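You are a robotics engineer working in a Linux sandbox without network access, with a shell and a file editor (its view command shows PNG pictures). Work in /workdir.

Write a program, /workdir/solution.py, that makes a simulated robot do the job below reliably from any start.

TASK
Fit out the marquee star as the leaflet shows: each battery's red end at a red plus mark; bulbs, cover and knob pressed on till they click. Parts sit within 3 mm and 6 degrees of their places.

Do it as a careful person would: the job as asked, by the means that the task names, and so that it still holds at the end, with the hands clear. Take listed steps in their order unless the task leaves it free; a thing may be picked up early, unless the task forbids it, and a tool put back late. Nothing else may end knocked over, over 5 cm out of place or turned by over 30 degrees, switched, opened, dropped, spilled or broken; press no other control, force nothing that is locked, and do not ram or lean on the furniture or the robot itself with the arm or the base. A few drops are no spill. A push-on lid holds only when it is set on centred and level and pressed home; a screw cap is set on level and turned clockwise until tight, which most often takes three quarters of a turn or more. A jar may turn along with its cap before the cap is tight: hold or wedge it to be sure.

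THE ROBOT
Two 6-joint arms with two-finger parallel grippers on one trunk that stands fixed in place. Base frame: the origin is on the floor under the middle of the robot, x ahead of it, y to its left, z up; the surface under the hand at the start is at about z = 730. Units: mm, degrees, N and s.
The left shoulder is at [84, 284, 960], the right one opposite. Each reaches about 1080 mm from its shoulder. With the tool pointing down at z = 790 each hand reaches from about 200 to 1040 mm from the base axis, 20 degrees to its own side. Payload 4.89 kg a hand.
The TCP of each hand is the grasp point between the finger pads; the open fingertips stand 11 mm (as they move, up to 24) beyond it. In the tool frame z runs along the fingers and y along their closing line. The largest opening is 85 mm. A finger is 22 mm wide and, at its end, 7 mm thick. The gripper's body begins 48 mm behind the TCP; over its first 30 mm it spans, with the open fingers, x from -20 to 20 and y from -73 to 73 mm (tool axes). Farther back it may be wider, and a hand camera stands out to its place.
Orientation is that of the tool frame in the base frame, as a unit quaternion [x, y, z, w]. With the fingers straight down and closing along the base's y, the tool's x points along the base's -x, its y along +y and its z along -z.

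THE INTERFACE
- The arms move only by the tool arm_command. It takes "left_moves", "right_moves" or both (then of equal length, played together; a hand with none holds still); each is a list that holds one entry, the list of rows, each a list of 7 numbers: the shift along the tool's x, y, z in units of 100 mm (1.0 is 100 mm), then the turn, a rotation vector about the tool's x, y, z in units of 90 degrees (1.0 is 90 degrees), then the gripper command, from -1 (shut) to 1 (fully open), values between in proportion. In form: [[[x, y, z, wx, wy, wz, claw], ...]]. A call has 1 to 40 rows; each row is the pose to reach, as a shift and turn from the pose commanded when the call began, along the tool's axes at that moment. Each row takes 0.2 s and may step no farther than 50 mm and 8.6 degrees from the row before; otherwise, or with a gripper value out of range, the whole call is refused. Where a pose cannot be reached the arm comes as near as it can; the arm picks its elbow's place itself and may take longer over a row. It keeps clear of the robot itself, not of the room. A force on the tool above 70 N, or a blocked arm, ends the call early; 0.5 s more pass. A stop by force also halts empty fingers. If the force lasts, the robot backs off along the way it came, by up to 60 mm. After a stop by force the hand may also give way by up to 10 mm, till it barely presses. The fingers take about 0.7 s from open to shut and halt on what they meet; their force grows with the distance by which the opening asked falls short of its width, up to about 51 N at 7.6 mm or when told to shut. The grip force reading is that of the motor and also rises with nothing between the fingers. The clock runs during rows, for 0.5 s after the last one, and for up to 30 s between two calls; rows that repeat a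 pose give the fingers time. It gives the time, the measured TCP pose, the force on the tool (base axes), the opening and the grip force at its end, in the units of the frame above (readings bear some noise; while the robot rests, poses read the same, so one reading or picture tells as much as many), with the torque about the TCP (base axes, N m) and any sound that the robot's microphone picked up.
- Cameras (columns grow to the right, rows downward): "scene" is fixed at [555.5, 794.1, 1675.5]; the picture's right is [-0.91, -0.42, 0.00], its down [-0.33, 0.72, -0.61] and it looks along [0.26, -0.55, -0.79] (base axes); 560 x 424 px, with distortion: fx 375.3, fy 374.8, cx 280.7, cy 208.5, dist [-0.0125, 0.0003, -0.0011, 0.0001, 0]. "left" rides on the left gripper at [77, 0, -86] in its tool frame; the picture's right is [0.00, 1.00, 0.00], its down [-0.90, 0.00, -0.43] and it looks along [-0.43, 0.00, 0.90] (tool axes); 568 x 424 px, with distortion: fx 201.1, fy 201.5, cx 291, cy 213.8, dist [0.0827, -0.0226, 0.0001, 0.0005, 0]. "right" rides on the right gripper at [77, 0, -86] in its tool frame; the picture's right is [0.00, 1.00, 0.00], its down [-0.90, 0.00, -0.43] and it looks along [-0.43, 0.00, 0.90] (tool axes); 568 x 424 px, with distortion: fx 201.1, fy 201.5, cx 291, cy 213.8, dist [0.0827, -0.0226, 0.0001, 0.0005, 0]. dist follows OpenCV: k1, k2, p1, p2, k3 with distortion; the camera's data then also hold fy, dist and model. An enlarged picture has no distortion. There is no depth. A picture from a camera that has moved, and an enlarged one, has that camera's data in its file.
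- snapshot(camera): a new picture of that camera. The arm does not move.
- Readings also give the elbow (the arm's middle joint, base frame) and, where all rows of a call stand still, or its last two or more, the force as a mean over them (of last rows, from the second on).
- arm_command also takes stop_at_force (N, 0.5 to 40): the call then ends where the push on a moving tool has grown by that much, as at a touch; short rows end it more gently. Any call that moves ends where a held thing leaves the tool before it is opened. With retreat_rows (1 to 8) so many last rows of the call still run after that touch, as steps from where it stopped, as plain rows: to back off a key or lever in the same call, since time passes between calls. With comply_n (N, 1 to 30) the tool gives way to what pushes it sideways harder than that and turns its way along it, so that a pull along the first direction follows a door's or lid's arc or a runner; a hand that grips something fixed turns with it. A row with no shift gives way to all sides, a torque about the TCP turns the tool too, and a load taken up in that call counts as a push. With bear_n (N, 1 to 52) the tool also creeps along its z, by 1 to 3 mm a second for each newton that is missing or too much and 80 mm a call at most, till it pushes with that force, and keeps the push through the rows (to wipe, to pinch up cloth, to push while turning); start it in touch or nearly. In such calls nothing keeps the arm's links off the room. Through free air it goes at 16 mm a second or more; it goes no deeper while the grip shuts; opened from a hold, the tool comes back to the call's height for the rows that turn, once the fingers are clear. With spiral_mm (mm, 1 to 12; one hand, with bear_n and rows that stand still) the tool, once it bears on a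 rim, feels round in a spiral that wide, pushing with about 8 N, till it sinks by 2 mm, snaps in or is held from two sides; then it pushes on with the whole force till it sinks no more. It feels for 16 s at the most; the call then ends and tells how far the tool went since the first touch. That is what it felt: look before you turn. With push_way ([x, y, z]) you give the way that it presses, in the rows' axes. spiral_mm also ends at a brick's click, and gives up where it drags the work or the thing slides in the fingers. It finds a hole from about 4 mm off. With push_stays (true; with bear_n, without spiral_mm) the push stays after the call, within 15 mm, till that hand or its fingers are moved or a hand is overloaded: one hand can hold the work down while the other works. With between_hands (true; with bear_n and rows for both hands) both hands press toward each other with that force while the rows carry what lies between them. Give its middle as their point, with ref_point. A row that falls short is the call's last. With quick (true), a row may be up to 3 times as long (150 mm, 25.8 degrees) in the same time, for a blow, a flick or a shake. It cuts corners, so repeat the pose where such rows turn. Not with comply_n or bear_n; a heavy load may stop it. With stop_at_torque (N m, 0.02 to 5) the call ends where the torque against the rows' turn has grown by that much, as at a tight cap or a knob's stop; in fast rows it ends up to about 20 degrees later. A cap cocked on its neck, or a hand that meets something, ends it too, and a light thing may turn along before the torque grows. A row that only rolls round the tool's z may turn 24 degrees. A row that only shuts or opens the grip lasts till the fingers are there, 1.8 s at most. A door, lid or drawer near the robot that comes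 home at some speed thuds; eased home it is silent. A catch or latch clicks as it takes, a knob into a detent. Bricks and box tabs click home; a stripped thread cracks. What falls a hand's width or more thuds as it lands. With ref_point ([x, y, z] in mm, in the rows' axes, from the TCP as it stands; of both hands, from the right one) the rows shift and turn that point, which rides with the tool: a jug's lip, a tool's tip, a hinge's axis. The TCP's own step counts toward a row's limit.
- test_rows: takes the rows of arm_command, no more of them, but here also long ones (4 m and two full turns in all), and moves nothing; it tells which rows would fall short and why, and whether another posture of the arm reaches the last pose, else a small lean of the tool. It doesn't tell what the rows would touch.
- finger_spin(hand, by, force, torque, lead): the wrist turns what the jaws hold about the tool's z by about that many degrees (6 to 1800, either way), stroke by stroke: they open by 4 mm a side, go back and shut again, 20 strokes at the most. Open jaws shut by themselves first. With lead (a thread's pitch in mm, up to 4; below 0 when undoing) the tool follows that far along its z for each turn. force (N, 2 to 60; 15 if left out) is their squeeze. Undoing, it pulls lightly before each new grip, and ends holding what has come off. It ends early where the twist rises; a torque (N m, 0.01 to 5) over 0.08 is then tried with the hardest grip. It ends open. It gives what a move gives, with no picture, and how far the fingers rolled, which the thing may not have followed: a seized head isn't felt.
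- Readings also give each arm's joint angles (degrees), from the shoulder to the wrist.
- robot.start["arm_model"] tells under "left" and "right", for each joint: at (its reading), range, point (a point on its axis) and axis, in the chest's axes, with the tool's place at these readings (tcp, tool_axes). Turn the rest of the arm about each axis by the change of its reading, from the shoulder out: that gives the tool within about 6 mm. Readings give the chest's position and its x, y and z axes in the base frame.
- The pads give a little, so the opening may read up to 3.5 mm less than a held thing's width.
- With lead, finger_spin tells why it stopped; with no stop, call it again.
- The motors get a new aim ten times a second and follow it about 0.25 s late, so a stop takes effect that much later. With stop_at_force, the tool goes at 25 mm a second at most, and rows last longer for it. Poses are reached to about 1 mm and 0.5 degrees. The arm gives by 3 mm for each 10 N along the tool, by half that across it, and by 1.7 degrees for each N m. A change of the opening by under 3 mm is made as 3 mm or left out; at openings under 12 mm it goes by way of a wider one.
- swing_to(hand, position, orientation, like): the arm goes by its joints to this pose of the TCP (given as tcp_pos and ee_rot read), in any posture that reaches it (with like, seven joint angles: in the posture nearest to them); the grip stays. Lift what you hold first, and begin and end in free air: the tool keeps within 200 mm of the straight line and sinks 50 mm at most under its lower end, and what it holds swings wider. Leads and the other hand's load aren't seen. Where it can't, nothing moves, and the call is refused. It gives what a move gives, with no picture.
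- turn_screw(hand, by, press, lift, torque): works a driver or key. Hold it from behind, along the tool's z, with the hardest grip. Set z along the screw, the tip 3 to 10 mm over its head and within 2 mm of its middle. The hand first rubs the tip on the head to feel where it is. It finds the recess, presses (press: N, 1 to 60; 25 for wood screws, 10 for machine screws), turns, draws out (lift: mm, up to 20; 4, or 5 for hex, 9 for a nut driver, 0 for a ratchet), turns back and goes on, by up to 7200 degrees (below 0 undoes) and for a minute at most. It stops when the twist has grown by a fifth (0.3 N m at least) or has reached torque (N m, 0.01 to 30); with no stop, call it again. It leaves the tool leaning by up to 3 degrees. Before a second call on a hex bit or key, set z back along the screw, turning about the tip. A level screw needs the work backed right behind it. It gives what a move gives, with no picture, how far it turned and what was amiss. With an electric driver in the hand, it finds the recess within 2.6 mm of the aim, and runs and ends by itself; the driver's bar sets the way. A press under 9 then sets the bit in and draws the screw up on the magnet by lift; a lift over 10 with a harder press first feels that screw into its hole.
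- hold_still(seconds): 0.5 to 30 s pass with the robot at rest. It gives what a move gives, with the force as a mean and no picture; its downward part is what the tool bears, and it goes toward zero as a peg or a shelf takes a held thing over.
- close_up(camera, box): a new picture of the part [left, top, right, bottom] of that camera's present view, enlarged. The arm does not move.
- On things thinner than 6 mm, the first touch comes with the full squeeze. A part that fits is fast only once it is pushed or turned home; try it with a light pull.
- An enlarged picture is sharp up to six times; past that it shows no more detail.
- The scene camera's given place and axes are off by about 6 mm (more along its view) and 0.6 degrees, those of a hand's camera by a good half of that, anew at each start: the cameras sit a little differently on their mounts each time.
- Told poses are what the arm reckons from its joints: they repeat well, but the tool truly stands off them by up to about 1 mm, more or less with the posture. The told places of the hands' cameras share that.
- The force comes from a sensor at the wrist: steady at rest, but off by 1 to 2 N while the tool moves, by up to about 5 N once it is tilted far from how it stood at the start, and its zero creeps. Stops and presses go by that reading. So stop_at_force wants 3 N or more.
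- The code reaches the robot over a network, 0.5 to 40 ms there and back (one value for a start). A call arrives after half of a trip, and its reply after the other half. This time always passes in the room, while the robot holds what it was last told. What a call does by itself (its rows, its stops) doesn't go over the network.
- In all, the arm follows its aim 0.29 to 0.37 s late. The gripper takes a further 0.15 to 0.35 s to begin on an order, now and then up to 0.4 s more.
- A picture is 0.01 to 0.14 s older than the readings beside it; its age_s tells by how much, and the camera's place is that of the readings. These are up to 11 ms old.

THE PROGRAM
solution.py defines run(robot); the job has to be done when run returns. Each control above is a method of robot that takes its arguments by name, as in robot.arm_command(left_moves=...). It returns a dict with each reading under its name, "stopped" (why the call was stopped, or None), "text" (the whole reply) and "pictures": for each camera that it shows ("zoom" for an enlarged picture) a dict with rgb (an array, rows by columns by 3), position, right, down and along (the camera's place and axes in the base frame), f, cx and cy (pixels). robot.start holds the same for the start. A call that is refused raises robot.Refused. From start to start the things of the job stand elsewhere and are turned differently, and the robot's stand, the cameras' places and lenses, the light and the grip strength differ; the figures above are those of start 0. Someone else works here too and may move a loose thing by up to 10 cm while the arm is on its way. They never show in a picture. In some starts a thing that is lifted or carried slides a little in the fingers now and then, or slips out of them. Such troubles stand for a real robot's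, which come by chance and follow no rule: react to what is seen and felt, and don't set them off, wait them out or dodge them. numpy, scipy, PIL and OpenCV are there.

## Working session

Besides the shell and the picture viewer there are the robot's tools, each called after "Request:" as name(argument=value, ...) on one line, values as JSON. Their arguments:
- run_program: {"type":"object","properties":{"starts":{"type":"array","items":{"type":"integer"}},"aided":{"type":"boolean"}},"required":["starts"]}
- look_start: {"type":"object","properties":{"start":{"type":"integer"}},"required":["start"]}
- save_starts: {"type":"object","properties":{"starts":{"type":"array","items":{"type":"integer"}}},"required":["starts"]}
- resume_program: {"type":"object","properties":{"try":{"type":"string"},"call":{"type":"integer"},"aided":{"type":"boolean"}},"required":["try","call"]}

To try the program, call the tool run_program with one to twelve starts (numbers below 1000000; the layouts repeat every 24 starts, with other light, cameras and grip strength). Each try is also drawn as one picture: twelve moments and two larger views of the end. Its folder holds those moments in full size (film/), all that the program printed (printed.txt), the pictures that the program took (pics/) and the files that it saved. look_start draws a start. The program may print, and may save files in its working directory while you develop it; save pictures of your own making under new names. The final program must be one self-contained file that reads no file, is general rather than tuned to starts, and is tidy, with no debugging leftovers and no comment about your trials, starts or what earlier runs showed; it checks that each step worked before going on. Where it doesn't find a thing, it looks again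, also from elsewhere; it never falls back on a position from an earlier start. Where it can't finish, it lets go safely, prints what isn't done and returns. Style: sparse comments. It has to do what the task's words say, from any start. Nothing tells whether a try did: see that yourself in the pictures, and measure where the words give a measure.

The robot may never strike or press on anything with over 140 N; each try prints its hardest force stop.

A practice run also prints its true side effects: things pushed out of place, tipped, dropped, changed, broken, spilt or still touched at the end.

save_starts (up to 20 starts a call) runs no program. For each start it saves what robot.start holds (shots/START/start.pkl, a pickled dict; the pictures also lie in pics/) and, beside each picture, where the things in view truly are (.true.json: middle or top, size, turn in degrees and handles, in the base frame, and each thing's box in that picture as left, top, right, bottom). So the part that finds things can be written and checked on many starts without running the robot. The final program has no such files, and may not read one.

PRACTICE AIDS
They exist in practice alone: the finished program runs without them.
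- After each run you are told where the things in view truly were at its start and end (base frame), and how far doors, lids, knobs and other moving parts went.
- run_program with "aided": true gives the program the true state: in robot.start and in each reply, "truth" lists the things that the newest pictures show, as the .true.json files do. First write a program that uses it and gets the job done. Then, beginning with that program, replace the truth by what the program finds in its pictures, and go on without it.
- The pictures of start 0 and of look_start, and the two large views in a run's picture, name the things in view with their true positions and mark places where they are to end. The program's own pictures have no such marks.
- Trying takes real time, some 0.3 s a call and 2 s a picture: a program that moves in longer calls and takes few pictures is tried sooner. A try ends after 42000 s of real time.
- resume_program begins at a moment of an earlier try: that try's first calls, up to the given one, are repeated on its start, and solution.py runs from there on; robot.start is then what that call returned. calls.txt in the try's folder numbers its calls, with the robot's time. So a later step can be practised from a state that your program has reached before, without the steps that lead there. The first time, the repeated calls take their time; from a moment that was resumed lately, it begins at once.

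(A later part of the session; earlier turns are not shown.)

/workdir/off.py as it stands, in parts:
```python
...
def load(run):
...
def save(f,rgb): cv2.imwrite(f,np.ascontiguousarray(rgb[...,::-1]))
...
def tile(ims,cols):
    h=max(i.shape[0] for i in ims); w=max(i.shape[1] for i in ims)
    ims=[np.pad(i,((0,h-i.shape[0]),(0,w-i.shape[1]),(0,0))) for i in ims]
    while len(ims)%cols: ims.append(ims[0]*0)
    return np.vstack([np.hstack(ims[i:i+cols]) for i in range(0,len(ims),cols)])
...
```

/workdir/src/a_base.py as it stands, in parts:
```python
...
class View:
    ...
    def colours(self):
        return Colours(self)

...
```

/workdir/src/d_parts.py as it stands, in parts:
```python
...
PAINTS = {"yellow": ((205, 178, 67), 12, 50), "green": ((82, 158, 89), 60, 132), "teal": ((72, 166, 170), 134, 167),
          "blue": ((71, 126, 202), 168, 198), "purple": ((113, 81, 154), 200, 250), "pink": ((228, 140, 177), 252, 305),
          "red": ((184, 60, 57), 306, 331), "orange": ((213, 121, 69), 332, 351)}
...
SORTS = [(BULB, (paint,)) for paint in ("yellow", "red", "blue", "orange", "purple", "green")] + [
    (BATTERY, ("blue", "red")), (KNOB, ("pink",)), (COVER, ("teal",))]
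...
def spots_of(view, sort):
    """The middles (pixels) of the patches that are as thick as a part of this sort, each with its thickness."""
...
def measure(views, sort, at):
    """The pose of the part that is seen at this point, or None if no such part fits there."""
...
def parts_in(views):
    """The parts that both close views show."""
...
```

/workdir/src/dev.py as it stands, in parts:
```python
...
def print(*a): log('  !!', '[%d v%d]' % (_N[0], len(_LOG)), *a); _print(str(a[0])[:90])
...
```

```bash
cd /workdir; grep -v "touch \[\|bear " runs/017_start0/log.txt | awk '!/inspect.*FAILED/ || c++<12' | cut -c1-170 | head -220
```

```text
  calibrate v6 left 88.9 [0.   0.   0.25] [1.02 1.   0.98] 5
  calibrate v14 right 85.5 [ 1.32 -0.05  1.82] [1.04 1.   0.96] 5
== middle yellow bulb [call 36, view 17]
  choose_pick v19 [ 858. -371.  743.] [-0.59 -0.81  0.01] ('right', True, array([ 0.48,  0.66, -0.58]), np.float64(-5.2), np.float64(5.0))
    [44] pick [-0.4 -0.6  0.2] F[0.4 0.9 1.4] 
  pick v20 [-0.1  0.2  0. ] 100.0 27.9
  check_hold v21 [-0.  -0.   0.4  0.   0.5 -0. ] 88.6 27.9
  track_star v22 [0.  0.3 0.6 0.2] 97.1 430
    [52] set_in [0.2 0.2 2.1] F[-0.2 -0.1  0.1] 
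== inner red bulb [call 59, view 22]
  choose_pick v24 [ 789. -269.  753.] [ 0.72 -0.69 -0.02] ('right', False, array([-0.01,  0.01, -1.  ]), np.float64(-3.8), np.float64(7.0))
    [67] pick [-0.1  0.1 -0.3] F[0.  0.4 0.3] 
  pick v25 [0.3 0.1 0. ] 88.1 27.9
  choose_rest v25 [763. -15. 762.] [-0.  0. -1.] -10.7
  check_hold v26 [ 0.3  0.   0.4 -0.  -0.   0. ] 79.6 27.9
    [73] lay_down [-0.3  0.1  0.3] F[0.3 0.5 0.2] 
  inspect v28 FAILED ('red',) [764. -20. 744.]
  inspect v30 FAILED ('red',) [763. -19. 751.]
  choose_pick v32 [827. 487. 753.] [-0.93  0.36  0.01] ('left', True, array([ 0.76, -0.29, -0.58]), np.float64(-4.8), np.float64(5.0))
    [91] pick [-0.4  0.1  0.4] F[-0.2 -3.  -0.6] 
  pick v33 [0.7 0.3 0.1] 100.0 27.9
  check_hold v34 [-0.2 -0.1 -0.4 -0.  -0.3  0. ] 100.0 27.6
  track_star v35 [-0.3 -0.4 -0.1 -0.1] 90.6 345
    [100] set_in [ 0.4 -0.4  2.2] F[ 0.9 -1.3  0.2] 
== inner blue bulb [call 107, view 35]
  choose_pick v37 [736. 415. 753.] [-0.93  0.36  0.  ] ('left', True, array([ 0.76, -0.29, -0.58]), np.float64(-0.6), np.float64(1.0))
    [116] pick [-0.1  0.4 -0.2] F[-0.1 -2.7 -0.5] 
  pick v38 [0.  0.4 0.1] 100.0 27.9
  check_hold v39 [ 0.1 -0.1  0.1  0.  -0.  -0. ] 100.0 27.9
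  track_star v40 [ 0.  -0.1 -0.1  0. ] 90.7 380
    [124] set_in [-0.1  0.1  2.6] F[ 0.2 -0.3  1.5] 
== inner orange bulb [call 132, view 40]
  choose_pick v42 [ 866. -135.  764.] [ 0.01 -0.04  1.  ] ('right', True, array([-0.07,  0.6 , -0.79]), np.float64(-7.3), np.float64(7.0))
    [141] pick [-0.   0.6 -0.4] F[0.6 1.2 1.3] 
  pick v43 [-0.7 -0.5 -0.1] 93.9 27.6
  check_hold v44 [-0.6  0.   0.5  0.   1.7 -0. ] 90.7 27.6
  track_star v45 [0.5 0.4 0.7 0.1] 87.8 383
    [149] set_in [0.1 0.1 2.5] F[-0.6  0.  -0.1] 
== inner purple bulb [call 156, view 45]
  choose_pick v47 [ 980. -320.  745.] [ 0.11  0.99 -0.  ] ('right', False, array([ 0.21, -0.02, -0.98]), np.float64(-3.3), np.float64(12.3))
    [164] pick [-0.5 -0.3 -0.3] F[-0.5  0.3 -0.1] 
  pick v48 [ 0.4 -0.2 -0. ] 100.0 27.6
  choose_rest v48 [699. -31. 762.] [ 0. -0. -1.] -9.3
  check_hold v49 [-0.3  0.   0.4 -0.  -0.1  0. ] 97.8 27.6
    [171] lay_down [-0.1  0.2  0.1] F[-0.1  0.6  0.4] 
  choose_pick v51 [699. -36. 743.] [ 0.17 -0.99 -0.  ] ('right', True, array([-0.14,  0.81, -0.57]), np.float64(-5.2), np.float64(4.9))
    [181] pick [ 0.4 -0.2 -0. ] F[1.1 1.7 1.7] 
  pick v52 [-0.1  0.4  0. ] 100.0 27.9
  check_hold v53 [ 0.1  0.  -0.2  0.  -0.2  0. ] 97.6 27.6
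  track_star v54 [-0.4  0.1  0.6  0. ] 86.0 388
    [189] set_in [0.4 0.  2.2] F[-0.2  0.2 -0.1] 
== inner green bulb [call 196, view 54]
  choose_pick v56 [ 786. -135.  763.] [ 0.02 -0.06  1.  ] ('right', True, array([-0.07,  0.62, -0.78]), np.float64(-7.3), np.float64(7.0))
    [204] pick [0.3 0.2 0.2] F[0.7 1.4 1.5] 
  pick v57 [-0.7  0.2  0. ] 100.0 27.6
  check_hold v58 [-0.2  0.   0.2  0.   0.9 -0. ] 95.3 27.6
  track_star v59 [-0.1 -0.   0.2 -0. ] 93.0 415
    [212] set_in [-0.4  0.7  2.1] F[2.9 2.4 1.8] 
== outer red bulb [call 220, view 59]
  inspect v61 FAILED ('red',) [763. -19. 751.]
  inspect v63 FAILED ('red',) [764. -19. 751.]
  inspect v65 FAILED ('red',) [764. -19. 751.]
  inspect v67 FAILED ('red',) [763. -19. 751.]
  inspect v69 FAILED ('red',) [763. -19. 751.]
  inspect v71 FAILED ('red',) [763. -19. 751.]
  inspect v73 FAILED ('red',) [763. -19. 751.]
  inspect v75 FAILED ('red',) [763. -19. 751.]
  inspect v77 FAILED ('red',) [763. -19. 751.]
  inspect v79 FAILED ('red',) [763. -18. 751.]
  !! [262 v87] outer red bulb: no such part was found
  !! [305 v115] outer red bulb: no such part was found
  !! [348 v143] outer red bulb: no such part was found
  !! [391 v171] outer red bulb: no such part was found
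  !! [434 v199] outer red bulb: no such part was found
  !! [477 v227] outer red bulb: no such part was found
  !! [520 v255] outer red bulb: no such part was found
  !! [563 v283] outer red bulb: no such part was found
  !! [606 v311] outer red bulb: no such part was found
  !! [649 v339] outer red bulb: no such part was found
== outer blue bulb [call 650, view 339]
  choose_pick v341 [880. 223. 744.] [-0.87  0.49  0.01] ('left', False, array([-0.21, -0.35, -0.91]), np.float64(5.4), np.float64(1.0))
    [659] pick [ 0.  -0.3  0.2] F[ 0.2  0.2 -0.5] 
  pick v342 [0.1 0.1 0. ] 97.1 27.9
  choose_rest v342 [762. 216. 765.] [-0. -0. -1.] -11.3
  check_hold v343 [ 0.1 -0.1  0.2 -0.   0.3  0. ] 100.0 27.9
    [665] lay_down [ 0.2  0.1 -0.2] F[0.  0.3 1.3] 
  choose_pick v345 [764. 220. 744.] [0.5  0.87 0.02] ('left', True, array([-0.4 , -0.7 , -0.59]), np.float64(-6.6), np.float64(6.3))
    [675] pick [ 0.  -0.2 -0.1] F[ 0.9 -0.3 -1.7] 
  pick v346 [ 0.5  0.  -0. ] 100.0 27.9
  check_hold v347 [-0.2 -0.1  0.4 -0.   0.7  0. ] 97.7 27.9
  track_star v348 [-0.5 -0.1  0.5 -0.2] 80.8 232
    [683] set_in [ 0.1 -0.4  2.3] F[ 0.4 -1.5 -0.5] 
== outer orange bulb [call 690, view 348]
  choose_pick v350 [743. 372. 753.] [0.51 0.86 0.01] ('left', False, array([-0.14, -0.57, -0.81]), np.float64(0.6), np.float64(5.0))
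    [698] pick [ 0.1 -0.8  0.2] F[-0.1 -0.6 -1.2] 
  pick v351 [0.6 0.2 0. ] 100.0 27.2
  choose_rest v351 [765. 228. 763.] [-0.1  -0.57 -0.82] -10.4
  check_hold v352 [-0.1 -0.   0.2  0.   0.8 -0. ] 100.0 27.2
    [704] lay_down [ 0.4 -0.3  0.4] F[-0.5 -0.9 -0.4] 
  choose_pick v354 [761. 221. 744.] [0.16 0.99 0.01] ('left', True, array([-0.13, -0.8 , -0.59]), np.float64(-5.3), np.float64(5.8))
    [714] pick [-0.2 -0.2 -0.6] F[ 0.2 -1.4 -1.7] 
  pick v355 [ 0.5 -0.1  0.1] 100.0 27.9
  check_hold v356 [ 0.2 -0.1  0.2  0.   0.4 -0. ] 90.7 27.9
  track_star v357 [ 0.6 -0.6  0.  -0.1] 91.8 382
    [722] set_in [0.2 0.3 2.6] F[ 0.1 -0.6  1.3] 
== outer purple bulb [call 730, view 357]
  choose_pick v359 [903. 541. 752.] [-0.6  -0.8   0.02] ('left', False, array([-0.01, -0.01, -1.  ]), np.float64(-4.4), np.float64(17.0))
    [738] pick [ 0.  -0.7  0.3] F[-0.1  0.   0.4] 
  pick v360 [0.2 0.2 0.1] 100.0 27.2
  choose_rest v360 [715. 472. 772.] [ 0.    0.01 -1.  ] -10.2
  check_hold v361 [-0.5 -0.  -0.9  0.   0.2 -0. ] 90.7 27.2
    [745] lay_down [-0.2  0.1 -1.2] F[-0.2  0.4  1.5] 
  choose_pick v363 [719. 475. 753.] [0.17 0.99 0.01] ('left', True, array([-0.14, -0.8 , -0.58]), np.float64(-7.4), np.float64(7.4))
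    [755] pick [ 0.1 -0.   0.9] F[ 0.1 -1.5 -1.2] 
  pick v364 [0.7 0.1 0. ] 100.0 27.9
  check_hold v365 [ 0.  -0.   0.2  0.   0.1  0. ] 100.0 27.9
  track_star v366 [-0.7  0.5  0.5  0. ] 91.1 318
    [763] set_in [-0.2 -0.1  2.4] F[ 0.5 -1.3  0.4] 
== outer green bulb [call 771, view 366]
  choose_pick v368 [737. 619. 745.] [-0.83 -0.55  0.01] ('left', False, array([-0.01, -0.01, -1.  ]), np.float64(-4.4), np.float64(17.0))
    [779] pick [ 0.2 -0.1  0.5] F[-0.5  0.5  0.8] 
  pick v369 [-0.3  0.  -0.1] 98.8 27.6
  choose_rest v369 [699. 487. 772.] [ 0.  0. -1.] -9.9
  check_hold v370 [ 0.2 -0.1  0.5  0.   0.1  0. ] 95.5 27.6
    [785] lay_down [-0.6  0.1  0.9] F[ 0.5 -0.2  1.1] 
  choose_pick v372 [697. 491. 753.] [0.17 0.99 0.01] ('left', True, array([-0.14, -0.8 , -0.58]), np.float64(-6.0), np.float64(6.3))
    [795] pick [-0.  -0.2 -0.1] F[ 0.  -1.6 -1.2] 
  pick v373 [0.4 0.2 0.1] 100.0 27.9
  check_hold v374 [-0.  -0.1  0.3 -0.   0.6  0. ] 100.0 27.9
  track_star v375 [-0.3 -0.9  0.2 -0. ] 80.7 239
    [803] set_in [-0.2  0.3  1.7] F[ 0.3 -0.7  1.7] 
== outer red bulb [call 810, view 375]
  choose_pick v377 [764. -19. 743.] [ 0.17 -0.98  0.01] ('left', False, array([ 0.  , -0.01, -1.  ]), np.float64(-4.4), np.float64(17.0))
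    [818] pick [ 0.3 -0.2 -0.3] F[-0.3  0.   0.9] 
  pick v378 [ 0.1  0.2 -0.1] 83.3 27.9
  choose_rest v378 [783. -17. 762.] [-0. -0. -1.] -10.5
  check_hold v379 [ 0.1 -0.1 -0.   0.   0.2 -0. ] 78.0 27.9
    [824] lay_down [-0.2 -0.2 -0.9] F[-0.3  0.3  1.4] 
  choose_pick v381 [780. -20. 744.] [-0.77 -0.64  0.  ] ('left', True, array([ 0.69,  0.58, -0.43]), np.float64(-5.8), np.float64(5.5))
    [831] t=1022 pick ["left hand out of reach, approached as far as the arm can: row 16 (row 16: the arm would meet the robot's body; short by 1.0 mm and 5.0 degrees)"]
  pick ? KeyError('shift')
  !! [831 v381] outer red bulb: the arm fell short
  choose_pick v383 [780. -20. 744.] [-0.77 -0.64  0.02] ('left', True, array([ 0.69,  0.58, -0.44]), np.float64(-4.8), np.float64(4.6))
    [841] pick [ 0.   0.6 -0.1] F[ 0.3 -1.7  2.3] 
  pick v384 [0.2 0.5 0. ] 100.0 27.9
  check_hold v385 [ 0.2 -0.1  0.4  0.   0.1 -0. ] 84.4 27.9
  track_star v386 [ 0.6  0.6 -0.1 -0.1] 74.5 102
    [850] set_in [-0.1  0.3  2.1] F[ 0.8 -0.5  1.2] 
== far battery [call 857, view 386]
  choose_pick v388 [ 700. -145.  750.] [ 0.01 -1.   -0.01] ('right', True, array([-0.  ,  0.01, -1.  ]), np.float64(-7.8), np.float64(17.0))
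    [866] pick [-0.6  0.3  0.3] F[0.1 0.1 0.4] 
  pick v389 [-0.5  0.2  0. ] 99.0 13.7
  check_hold v390 [-0.1  0.1 -0.1 -0.   0.3  0. ] 100.0 13.7
  track_star v391 [0.2 0.8 0.1 0.3] 96.5 223
    [874] set_in [ 0.2 -0.2  2.9] F[-0.2  0.3 -0.3] 
== near battery [call 881, view 391]
  choose_pick v393 [ 699. -250.  750.] [ 0.01 -1.   -0.  ] ('right', True, array([-0.,  0., -1.]), np.float64(-7.8), np.float64(17.0))
    [889] pick [ 0.   0.1 -0.2] F[0.1 0.4 0.4] 
  pick v394 [ 0.2 -0.4  0.1] 100.0 13.7
  check_hold v395 [ 0.   0.1 -0.2 -0.  -0.8  0. ] 100.0 13.7
  track_star v396 [-0.3 -0.1 -0.1 -0.1] 95.9 140
    [898] set_in [0.7 0.1 3.5] F[-0.5 -0.2  2.4] 
== knob [call 905, view 396]
  choose_pick v399 [628. 267. 741.] [-0.82 -0.58  0.  ] ('left', False, array([-0., -0., -1.]), np.float64(-4.0), np.float64(11.0))
    [916] pick [-0.2  0.4 -0.5] F[-0.2  0.3  1.2] 
  pick v400 [-0.  -0.3  0. ] 100.0 21.3
  choose_rest v400 [764. 220. 759.] [-0. -0. -1.] 0.3
  check_hold v401 [-0.2 -0.1 -0.1 -0.  -0.   0. ] 100.0 21.3
    [923] lay_down [ 0.3 -0.3 -0.2] F[-0.2  0.3  1.7] 
  choose_pick v404 [763. 219. 741.] [0.5  0.87 0.01] ('left', False, array([ 0.  ,  0.01, -1.  ]), np.float64(-4.2), np.float64(14.8))
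    [935] pick [ 0.1 -0.8  0.1] F[-0.2  0.2  1.1] 
  pick v405 [ 0.1 -0.3 -0. ] 100.0 21.3
  choose_rest v405 [764. 220. 760.] [-0. -0. -1.] -0.4
  check_hold v406 [ 0.2 -0.1  0.3  0.  -0.3  0. ] 100.0 21.3
    [941] lay_down [ 0.3 -0.5 -0.4] F[-0.4  0.1  1.9] 
  choose_pick v409 [764. 220. 741.] [0.77 0.64 0.02] ('left', False, array([ 0.02,  0.01, -1.  ]), np.float64(-4.2), np.float64(13.7))
    [953] pick [-0.2  0.2 -0.7] F[-0.3  0.   1.4] 
  pick v410 [-0.2 -0.   0. ] 98.5 21.3
  choose_rest v410 [764. 220. 759.] [ 0.  0. -1.] -0.4
  check_hold v411 [ 0.  -0.1 -0.1  0.   0.1  0. ] 100.0 21.3
    [959] lay_down [ 0.2 -0.  -0.3] F[0.1 0.1 1.8] 
  choose_pick v414 [764. 220. 740.] [0.94 0.34 0.01] ('left', False, array([ 0.01,  0.  , -1.  ]), np.float64(-4.0), np.float64(11.0))
    [971] pick [1.  0.8 0.3] F[-0.4  0.   1.2] 
  pick v415 [0.2 0.3 0. ] 94.1 21.3
  choose_rest v415 [765. 220. 760.] [-0. -0. -1.] -0.5
  check_hold v416 [-0.1 -0.1  0.1 -0.  -0.2  0. ] 100.0 21.3
    [977] lay_down [ 0.   0.5 -0.7] F[-0.4  0.   2.1] 
  choose_pick v419 [764. 220. 741.] [0.94 0.34 0.01] ('left', False, array([ 0.01,  0.  , -1.  ]), np.float64(-4.3), np.float64(15.3))
    [989] pick [ 0.6  0.1 -0.2] F[-0.6  0.5  1. ] 
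  pick v420 [-0.1  0.  -0. ] 95.6 21.3
  choose_rest v420 [765. 220. 760.] [ 0.01  0.   -1.  ] -0.4
  check_hold v421 [ 0.1 -0.1  0.2  0.  -0.2  0. ] 100.0 21.3
    [995] lay_down [ 0.1 -0.1  0.2] F[-0.4  0.3  1.7] 
  choose_pick v424 [764. 220. 741.] [0.94 0.35 0.01] ('left', False, array([ 0.01,  0.  , -1.  ]), np.float64(-4.0), np.float64(11.0))
    [1007] pick [-0.5  0.3 -0.2] F[-0.2  0.1  0.9] 
  pick v425 [0.1 0.1 0. ] 97.1 21.3
  choose_rest v425 [764. 220. 760.] [ 0.  0. -1.] -0.4
  check_hold v426 [ 0.3 -0.1  0.3  0.  -0.   0. ] 100.0 21.3
    [1013] lay_down [ 0.5  0.  -0.9] F[-0.2  0.2  1.8] 
  choose_pick v429 [764. 220. 741.] [ 0.76  0.64 -0.  ] ('left', False, array([-0., -0., -1.]), np.float64(-4.2), np.float64(15.0))
    [1025] pick [ 0.3 -0.3 -0.4] F[-0.6  0.4  1.2] 
  pick v430 [ 0.1 -0.3 -0. ] 98.5 21.3
  choose_rest v430 [764. 220. 760.] [ 0.01  0.   -1.  ] -0.4
  check_hold v431 [ 0.  -0.1  0.1  0.  -0.2  0. ] 100.0 21.3
    [1031] lay_down [-0.7 -0.1 -0.4] F[0.  0.3 1.2] 
  choose_pick v434 [764. 220. 741.] [0.94 0.34 0.01] ('left', False, array([ 0.01,  0.  , -1.  ]), np.float64(-4.0), np.float64(11.0))
    [1043] pick [0.  0.1 0.3] F[-0.5  0.2  1. ] 
  pick v435 [-0.1 -0.1 -0. ] 98.5 21.3
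  choose_rest v435 [764. 220. 760.] [ 0.  0. -1.] -0.5
  check_hold v436 [ 0.1 -0.1  0.1  0.   0.   0. ] 100.0 21.3
    [1049] lay_down [-0.2  0.5 -0.5] F[-0.6 -0.1  1.7] 
  choose_pick v439 [764. 220. 741.] [0.94 0.34 0.01] ('left', False, array([ 0.01,  0.  , -1.  ]), np.float64(-4.0), np.float64(11.0))
    [1061] pick [ 0.4  0.  -0.5] F[-0.8  0.4  1.3] 
  pick v440 [-0.  -0.1 -0. ] 98.5 21.3
  choose_rest v440 [764. 220. 759.] [-0. -0. -1.] -0.4
  check_hold v441 [ 0.1 -0.1  0.1  0.   0.   0. ] 100.0 21.3
    [1067] lay_down [-0.2  0.1 -0.2] F[-0.4  0.2  2. ] 
  choose_pick v444 [764. 220. 741.] [0.94 0.35 0.  ] ('left', False, array([ 0.,  0., -1.]), np.float64(-4.0), np.float64(11.0))
    [1079] pick [ 0.1 -0.6  0.4] F[-0.6  0.3  1.2] 
  pick v445 [ 0.2 -0.   0. ] 98.5 21.3
```

```bash
cd /workdir && cat > /tmp/v.py <<'E'
from off import *
ims=[]
for run,idx in (('017_start0',(26,27)),):
    vs,arms=load(run)
    views=[vs[i] for i in idx]
    ps=parts_in(views); print([(p.paints,p.at) for p in ps])
    for p in ps: 
        m=measure(views,p.sort,p.at); print(m and (m.p,m.z))
    for v in views:
        ims.append(v.rgb); im=v.rgb//3
        for paint,m in v.colours.masks.items(): im[m]=PAINTS[paint][0]
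        ims.append(im); print(spots_of(v,SORTS[1]))
save('/tmp/a.png',tile(ims,2))
E
./py /tmp/v.py; grep -n "FAILED" runs/017_start3/log.txt | head -5; grep -A12 "== inner purple" runs/017_start3/log.txt | cut -c1-200;  grep -A8 "== outer purple" runs/017_start3/log.txt | cut -c1-200 | head -12
```

```text
[]
[]
[(array([294.66, 124.08]), np.float64(13.261565869346393))]
93:  inspect v75 FAILED ('purple',) [612. 361. 744.]
97:  inspect v79 FAILED ('purple',) [1012. -364.  744.]
135:  inspect v109 FAILED ('red',) [748. 172. 743.]
136:  inspect v111 FAILED ('red',) [746. 171. 751.]
137:  inspect v113 FAILED ('red',) [747. 171. 751.]
== inner purple bulb [call 264, view 69]
  choose_pick v71 [612. 361. 744.] [-0.03  1.    0.01] ('left', True, array([ 0.02, -0.81, -0.58]), np.float64(-5.5), np.float64(5.3))
  pick v72 [0. 0. 0.] 0.0 36.3
  !! [271 v72] inner purple bulb: it is not where it was
  inspect v75 FAILED ('purple',) [612. 361. 744.]
  choose_pick v77 [1012. -364.  744.] [-0.72 -0.69  0.02] None
  drag v77 [-1.  0.  0.]
  !! [284 v77] inner purple bulb: the fingertips cannot get at it
  inspect v79 FAILED ('purple',) [1012. -364.  744.]
  choose_pick v87 [644. 418. 744.] [0.45 0.89 0.  ] ('left', False, array([ 0.,  0., -1.]), np.float64(-3.8), np.float64(7.0))
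    [312] pick [ 0.   0.3 -0.4] F[ 0.6  0.5 -0.2] 
  pick v88 [-0.3 -0.3 -0. ] 88.1 27.7
  choose_rest v88 [702. 208. 762.] [ 0.  0. -1.] -10.8
== outer purple bulb [call 871, view 377]
  choose_pick v379 [1012. -364.  744.] [-0.73 -0.69  0.02] None
  drag v379 [-1.  0.  0.]
  !! [877 v379] outer purple bulb: the fingertips cannot get at it
  choose_pick v381 [1012. -364.  745.] [-0.72 -0.7   0.01] None
  drag v381 [-1.  0.  0.]
  !! [882 v381] outer purple bulb: the fingertips cannot get at it
  !! [885 v381] outer purple bulb: no place to look from
  choose_pick v383 [1012. -364.  744.] [-0.72 -0.69  0.02] None
--
== outer purple bulb [call 1411, view 682]
  !! [1411 v682] outer purple bulb: no place to look from
```

View /tmp/a.png

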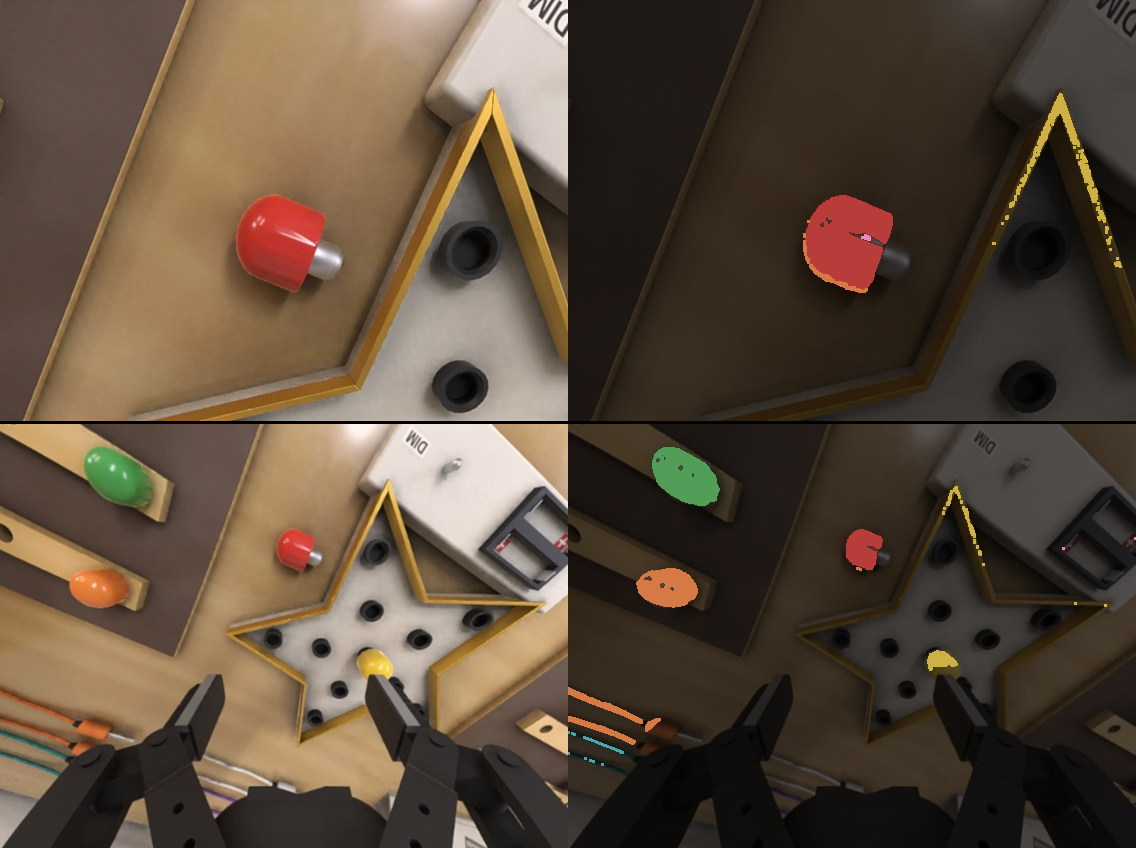

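```bash
cd /workdir && wc -l src/*.py && cat build.sh sub.py off.py
```

```text
  269 src/a_base.py
  128 src/b_outline.py
  125 src/c_star.py
  215 src/d_parts.py
  117 src/dev.py
  143 src/e_desk.py
  146 src/f_plan.py
  287 src/g_job.py
  320 src/h_job.py
 1750 total
#!/bin/bash
cd /workdir
if [ "$1" = final ]; then cat src/[a-z]_*.py > solution.py; else cat src/[a-z]_*.py src/dev.py $1 > solution.py; fi
python3 -m py_compile solution.py
def sub(f,a,b,n=1):
    f=f if '/' in f else [g for g in __import__('glob').glob('/workdir/src/*.py') if g.split('/')[-1].startswith(f+'_') or g.endswith('/'+f+'.py')][0]
    s=open(f).read(); assert a in s,(f,a); assert n==0 or s.count(a)==1,(f,a,s.count(a)); open(f,'w').write(s.replace(a,b))
import glob,pickle,sys,json
for f in sorted(glob.glob('/workdir/src/[a-z]_*.py')): exec(compile(open(f).read(),f,'exec'))
np.set_printoptions(precision=2,suppress=True,linewidth=170)
class FA:
    def __init__(s,side,m): s.side=side; s.mount=Pose(*m); s.correction=Pose(); s.opening=85; s.bias=np.zeros(3); s.white=np.ones(3,np.float32)
def load(run):
    out=[];arms={}
    for d in pickle.load(open(glob.glob(f'/workdir/runs/{run}*/views.pkl')[0],'rb')):
        a=None
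        if d['side']:
            a=arms.setdefault(d['side'],FA(d['side'],d['mount'])); a.correction=Pose(*d['corr']); a.white=d.get('white',a.white)
        R=d['told'][1]
        v=View(dict(rgb=cv2.imdecode(d['png'],1),position=np.array(d['told'][0]),right=R[:,0],along=R[:,2],f=d['f'][0],fy=d['f'][1],cx=d['c'][0],cy=d['c'][1],dist=d['dist']),a)
        v.c=np.array(d['c']); v.opening=d['opening']; v.tag=d['tag']; v.d=d; out.append(v)
    return out,arms
def save(f,rgb): cv2.imwrite(f,np.ascontiguousarray(rgb[...,::-1]))
def ortho(v,o,ex,ey,xr,yr,s=3,grid=10):
    xs=np.arange(xr[0],xr[1],1/s); ys=np.arange(yr[0],yr[1],1/s)
    P=np.asarray(o)+xs[None,:,None]*ex+ys[:,None,None]*ey
    uv=v.project(P).astype(np.float32)
    im=cv2.remap(v.rgb,uv[...,0],uv[...,1],cv2.INTER_LINEAR)
    if grid:
        im=(255*(im/255.)**0.6).astype(np.uint8); g=im.copy()
        for x in range(int(np.ceil(xr[0]/grid))*grid,int(xr[1]),grid):
            cv2.line(g,(int((x-xr[0])*s),0),(int((x-xr[0])*s),9999),(0,255,255),1)
        for y in range(int(np.ceil(yr[0]/grid))*grid,int(yr[1]),grid):
            cv2.line(g,(0,int((y-yr[0])*s)),(9999,int((y-yr[0])*s)),(0,255,255),1)
        im=cv2.addWeighted(im,.7,g,.3,0)
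        for x in range(int(np.ceil(xr[0]/grid/2))*grid*2,int(xr[1]),grid*2): cv2.putText(im,str(x),(int((x-xr[0])*s)-8,12),0,.4,(255,0,0),1)
        for y in range(int(np.ceil(yr[0]/grid/2))*grid*2,int(yr[1]),grid*2): cv2.putText(im,str(y),(0,int((y-yr[0])*s)+4),0,.4,(255,0,0),1)
    return im
def tile(ims,cols):
    h=max(i.shape[0] for i in ims); w=max(i.shape[1] for i in ims)
    ims=[np.pad(i,((0,h-i.shape[0]),(0,w-i.shape[1]),(0,0))) for i in ims]
    while len(ims)%cols: ims.append(ims[0]*0)
    return np.vstack([np.hstack(ims[i:i+cols]) for i in range(0,len(ims),cols)])
def draw(im,v,body,col=(0,255,0),s=1):
    uv=(v.project(body)+.5)*s-.5; h=cv2.convexHull((uv*16).round().astype(np.int32))
    cv2.polylines(im,[h],True,col,1,cv2.LINE_AA,4); return im
def big(v,s=2): return cv2.resize(v.rgb,None,fx=s,fy=s,interpolation=cv2.INTER_CUBIC)
def state(run,call):
    exec(open('/workdir/src/dev.py').read().split('_init = Job')[0].replace("_wrap('snapshot'); _wrap('close_up')",""),globals())
    return load_job(pickle.load(open(glob.glob(f'/workdir/runs/{run}*/states.pkl')[0],'rb'))[call],None)
```

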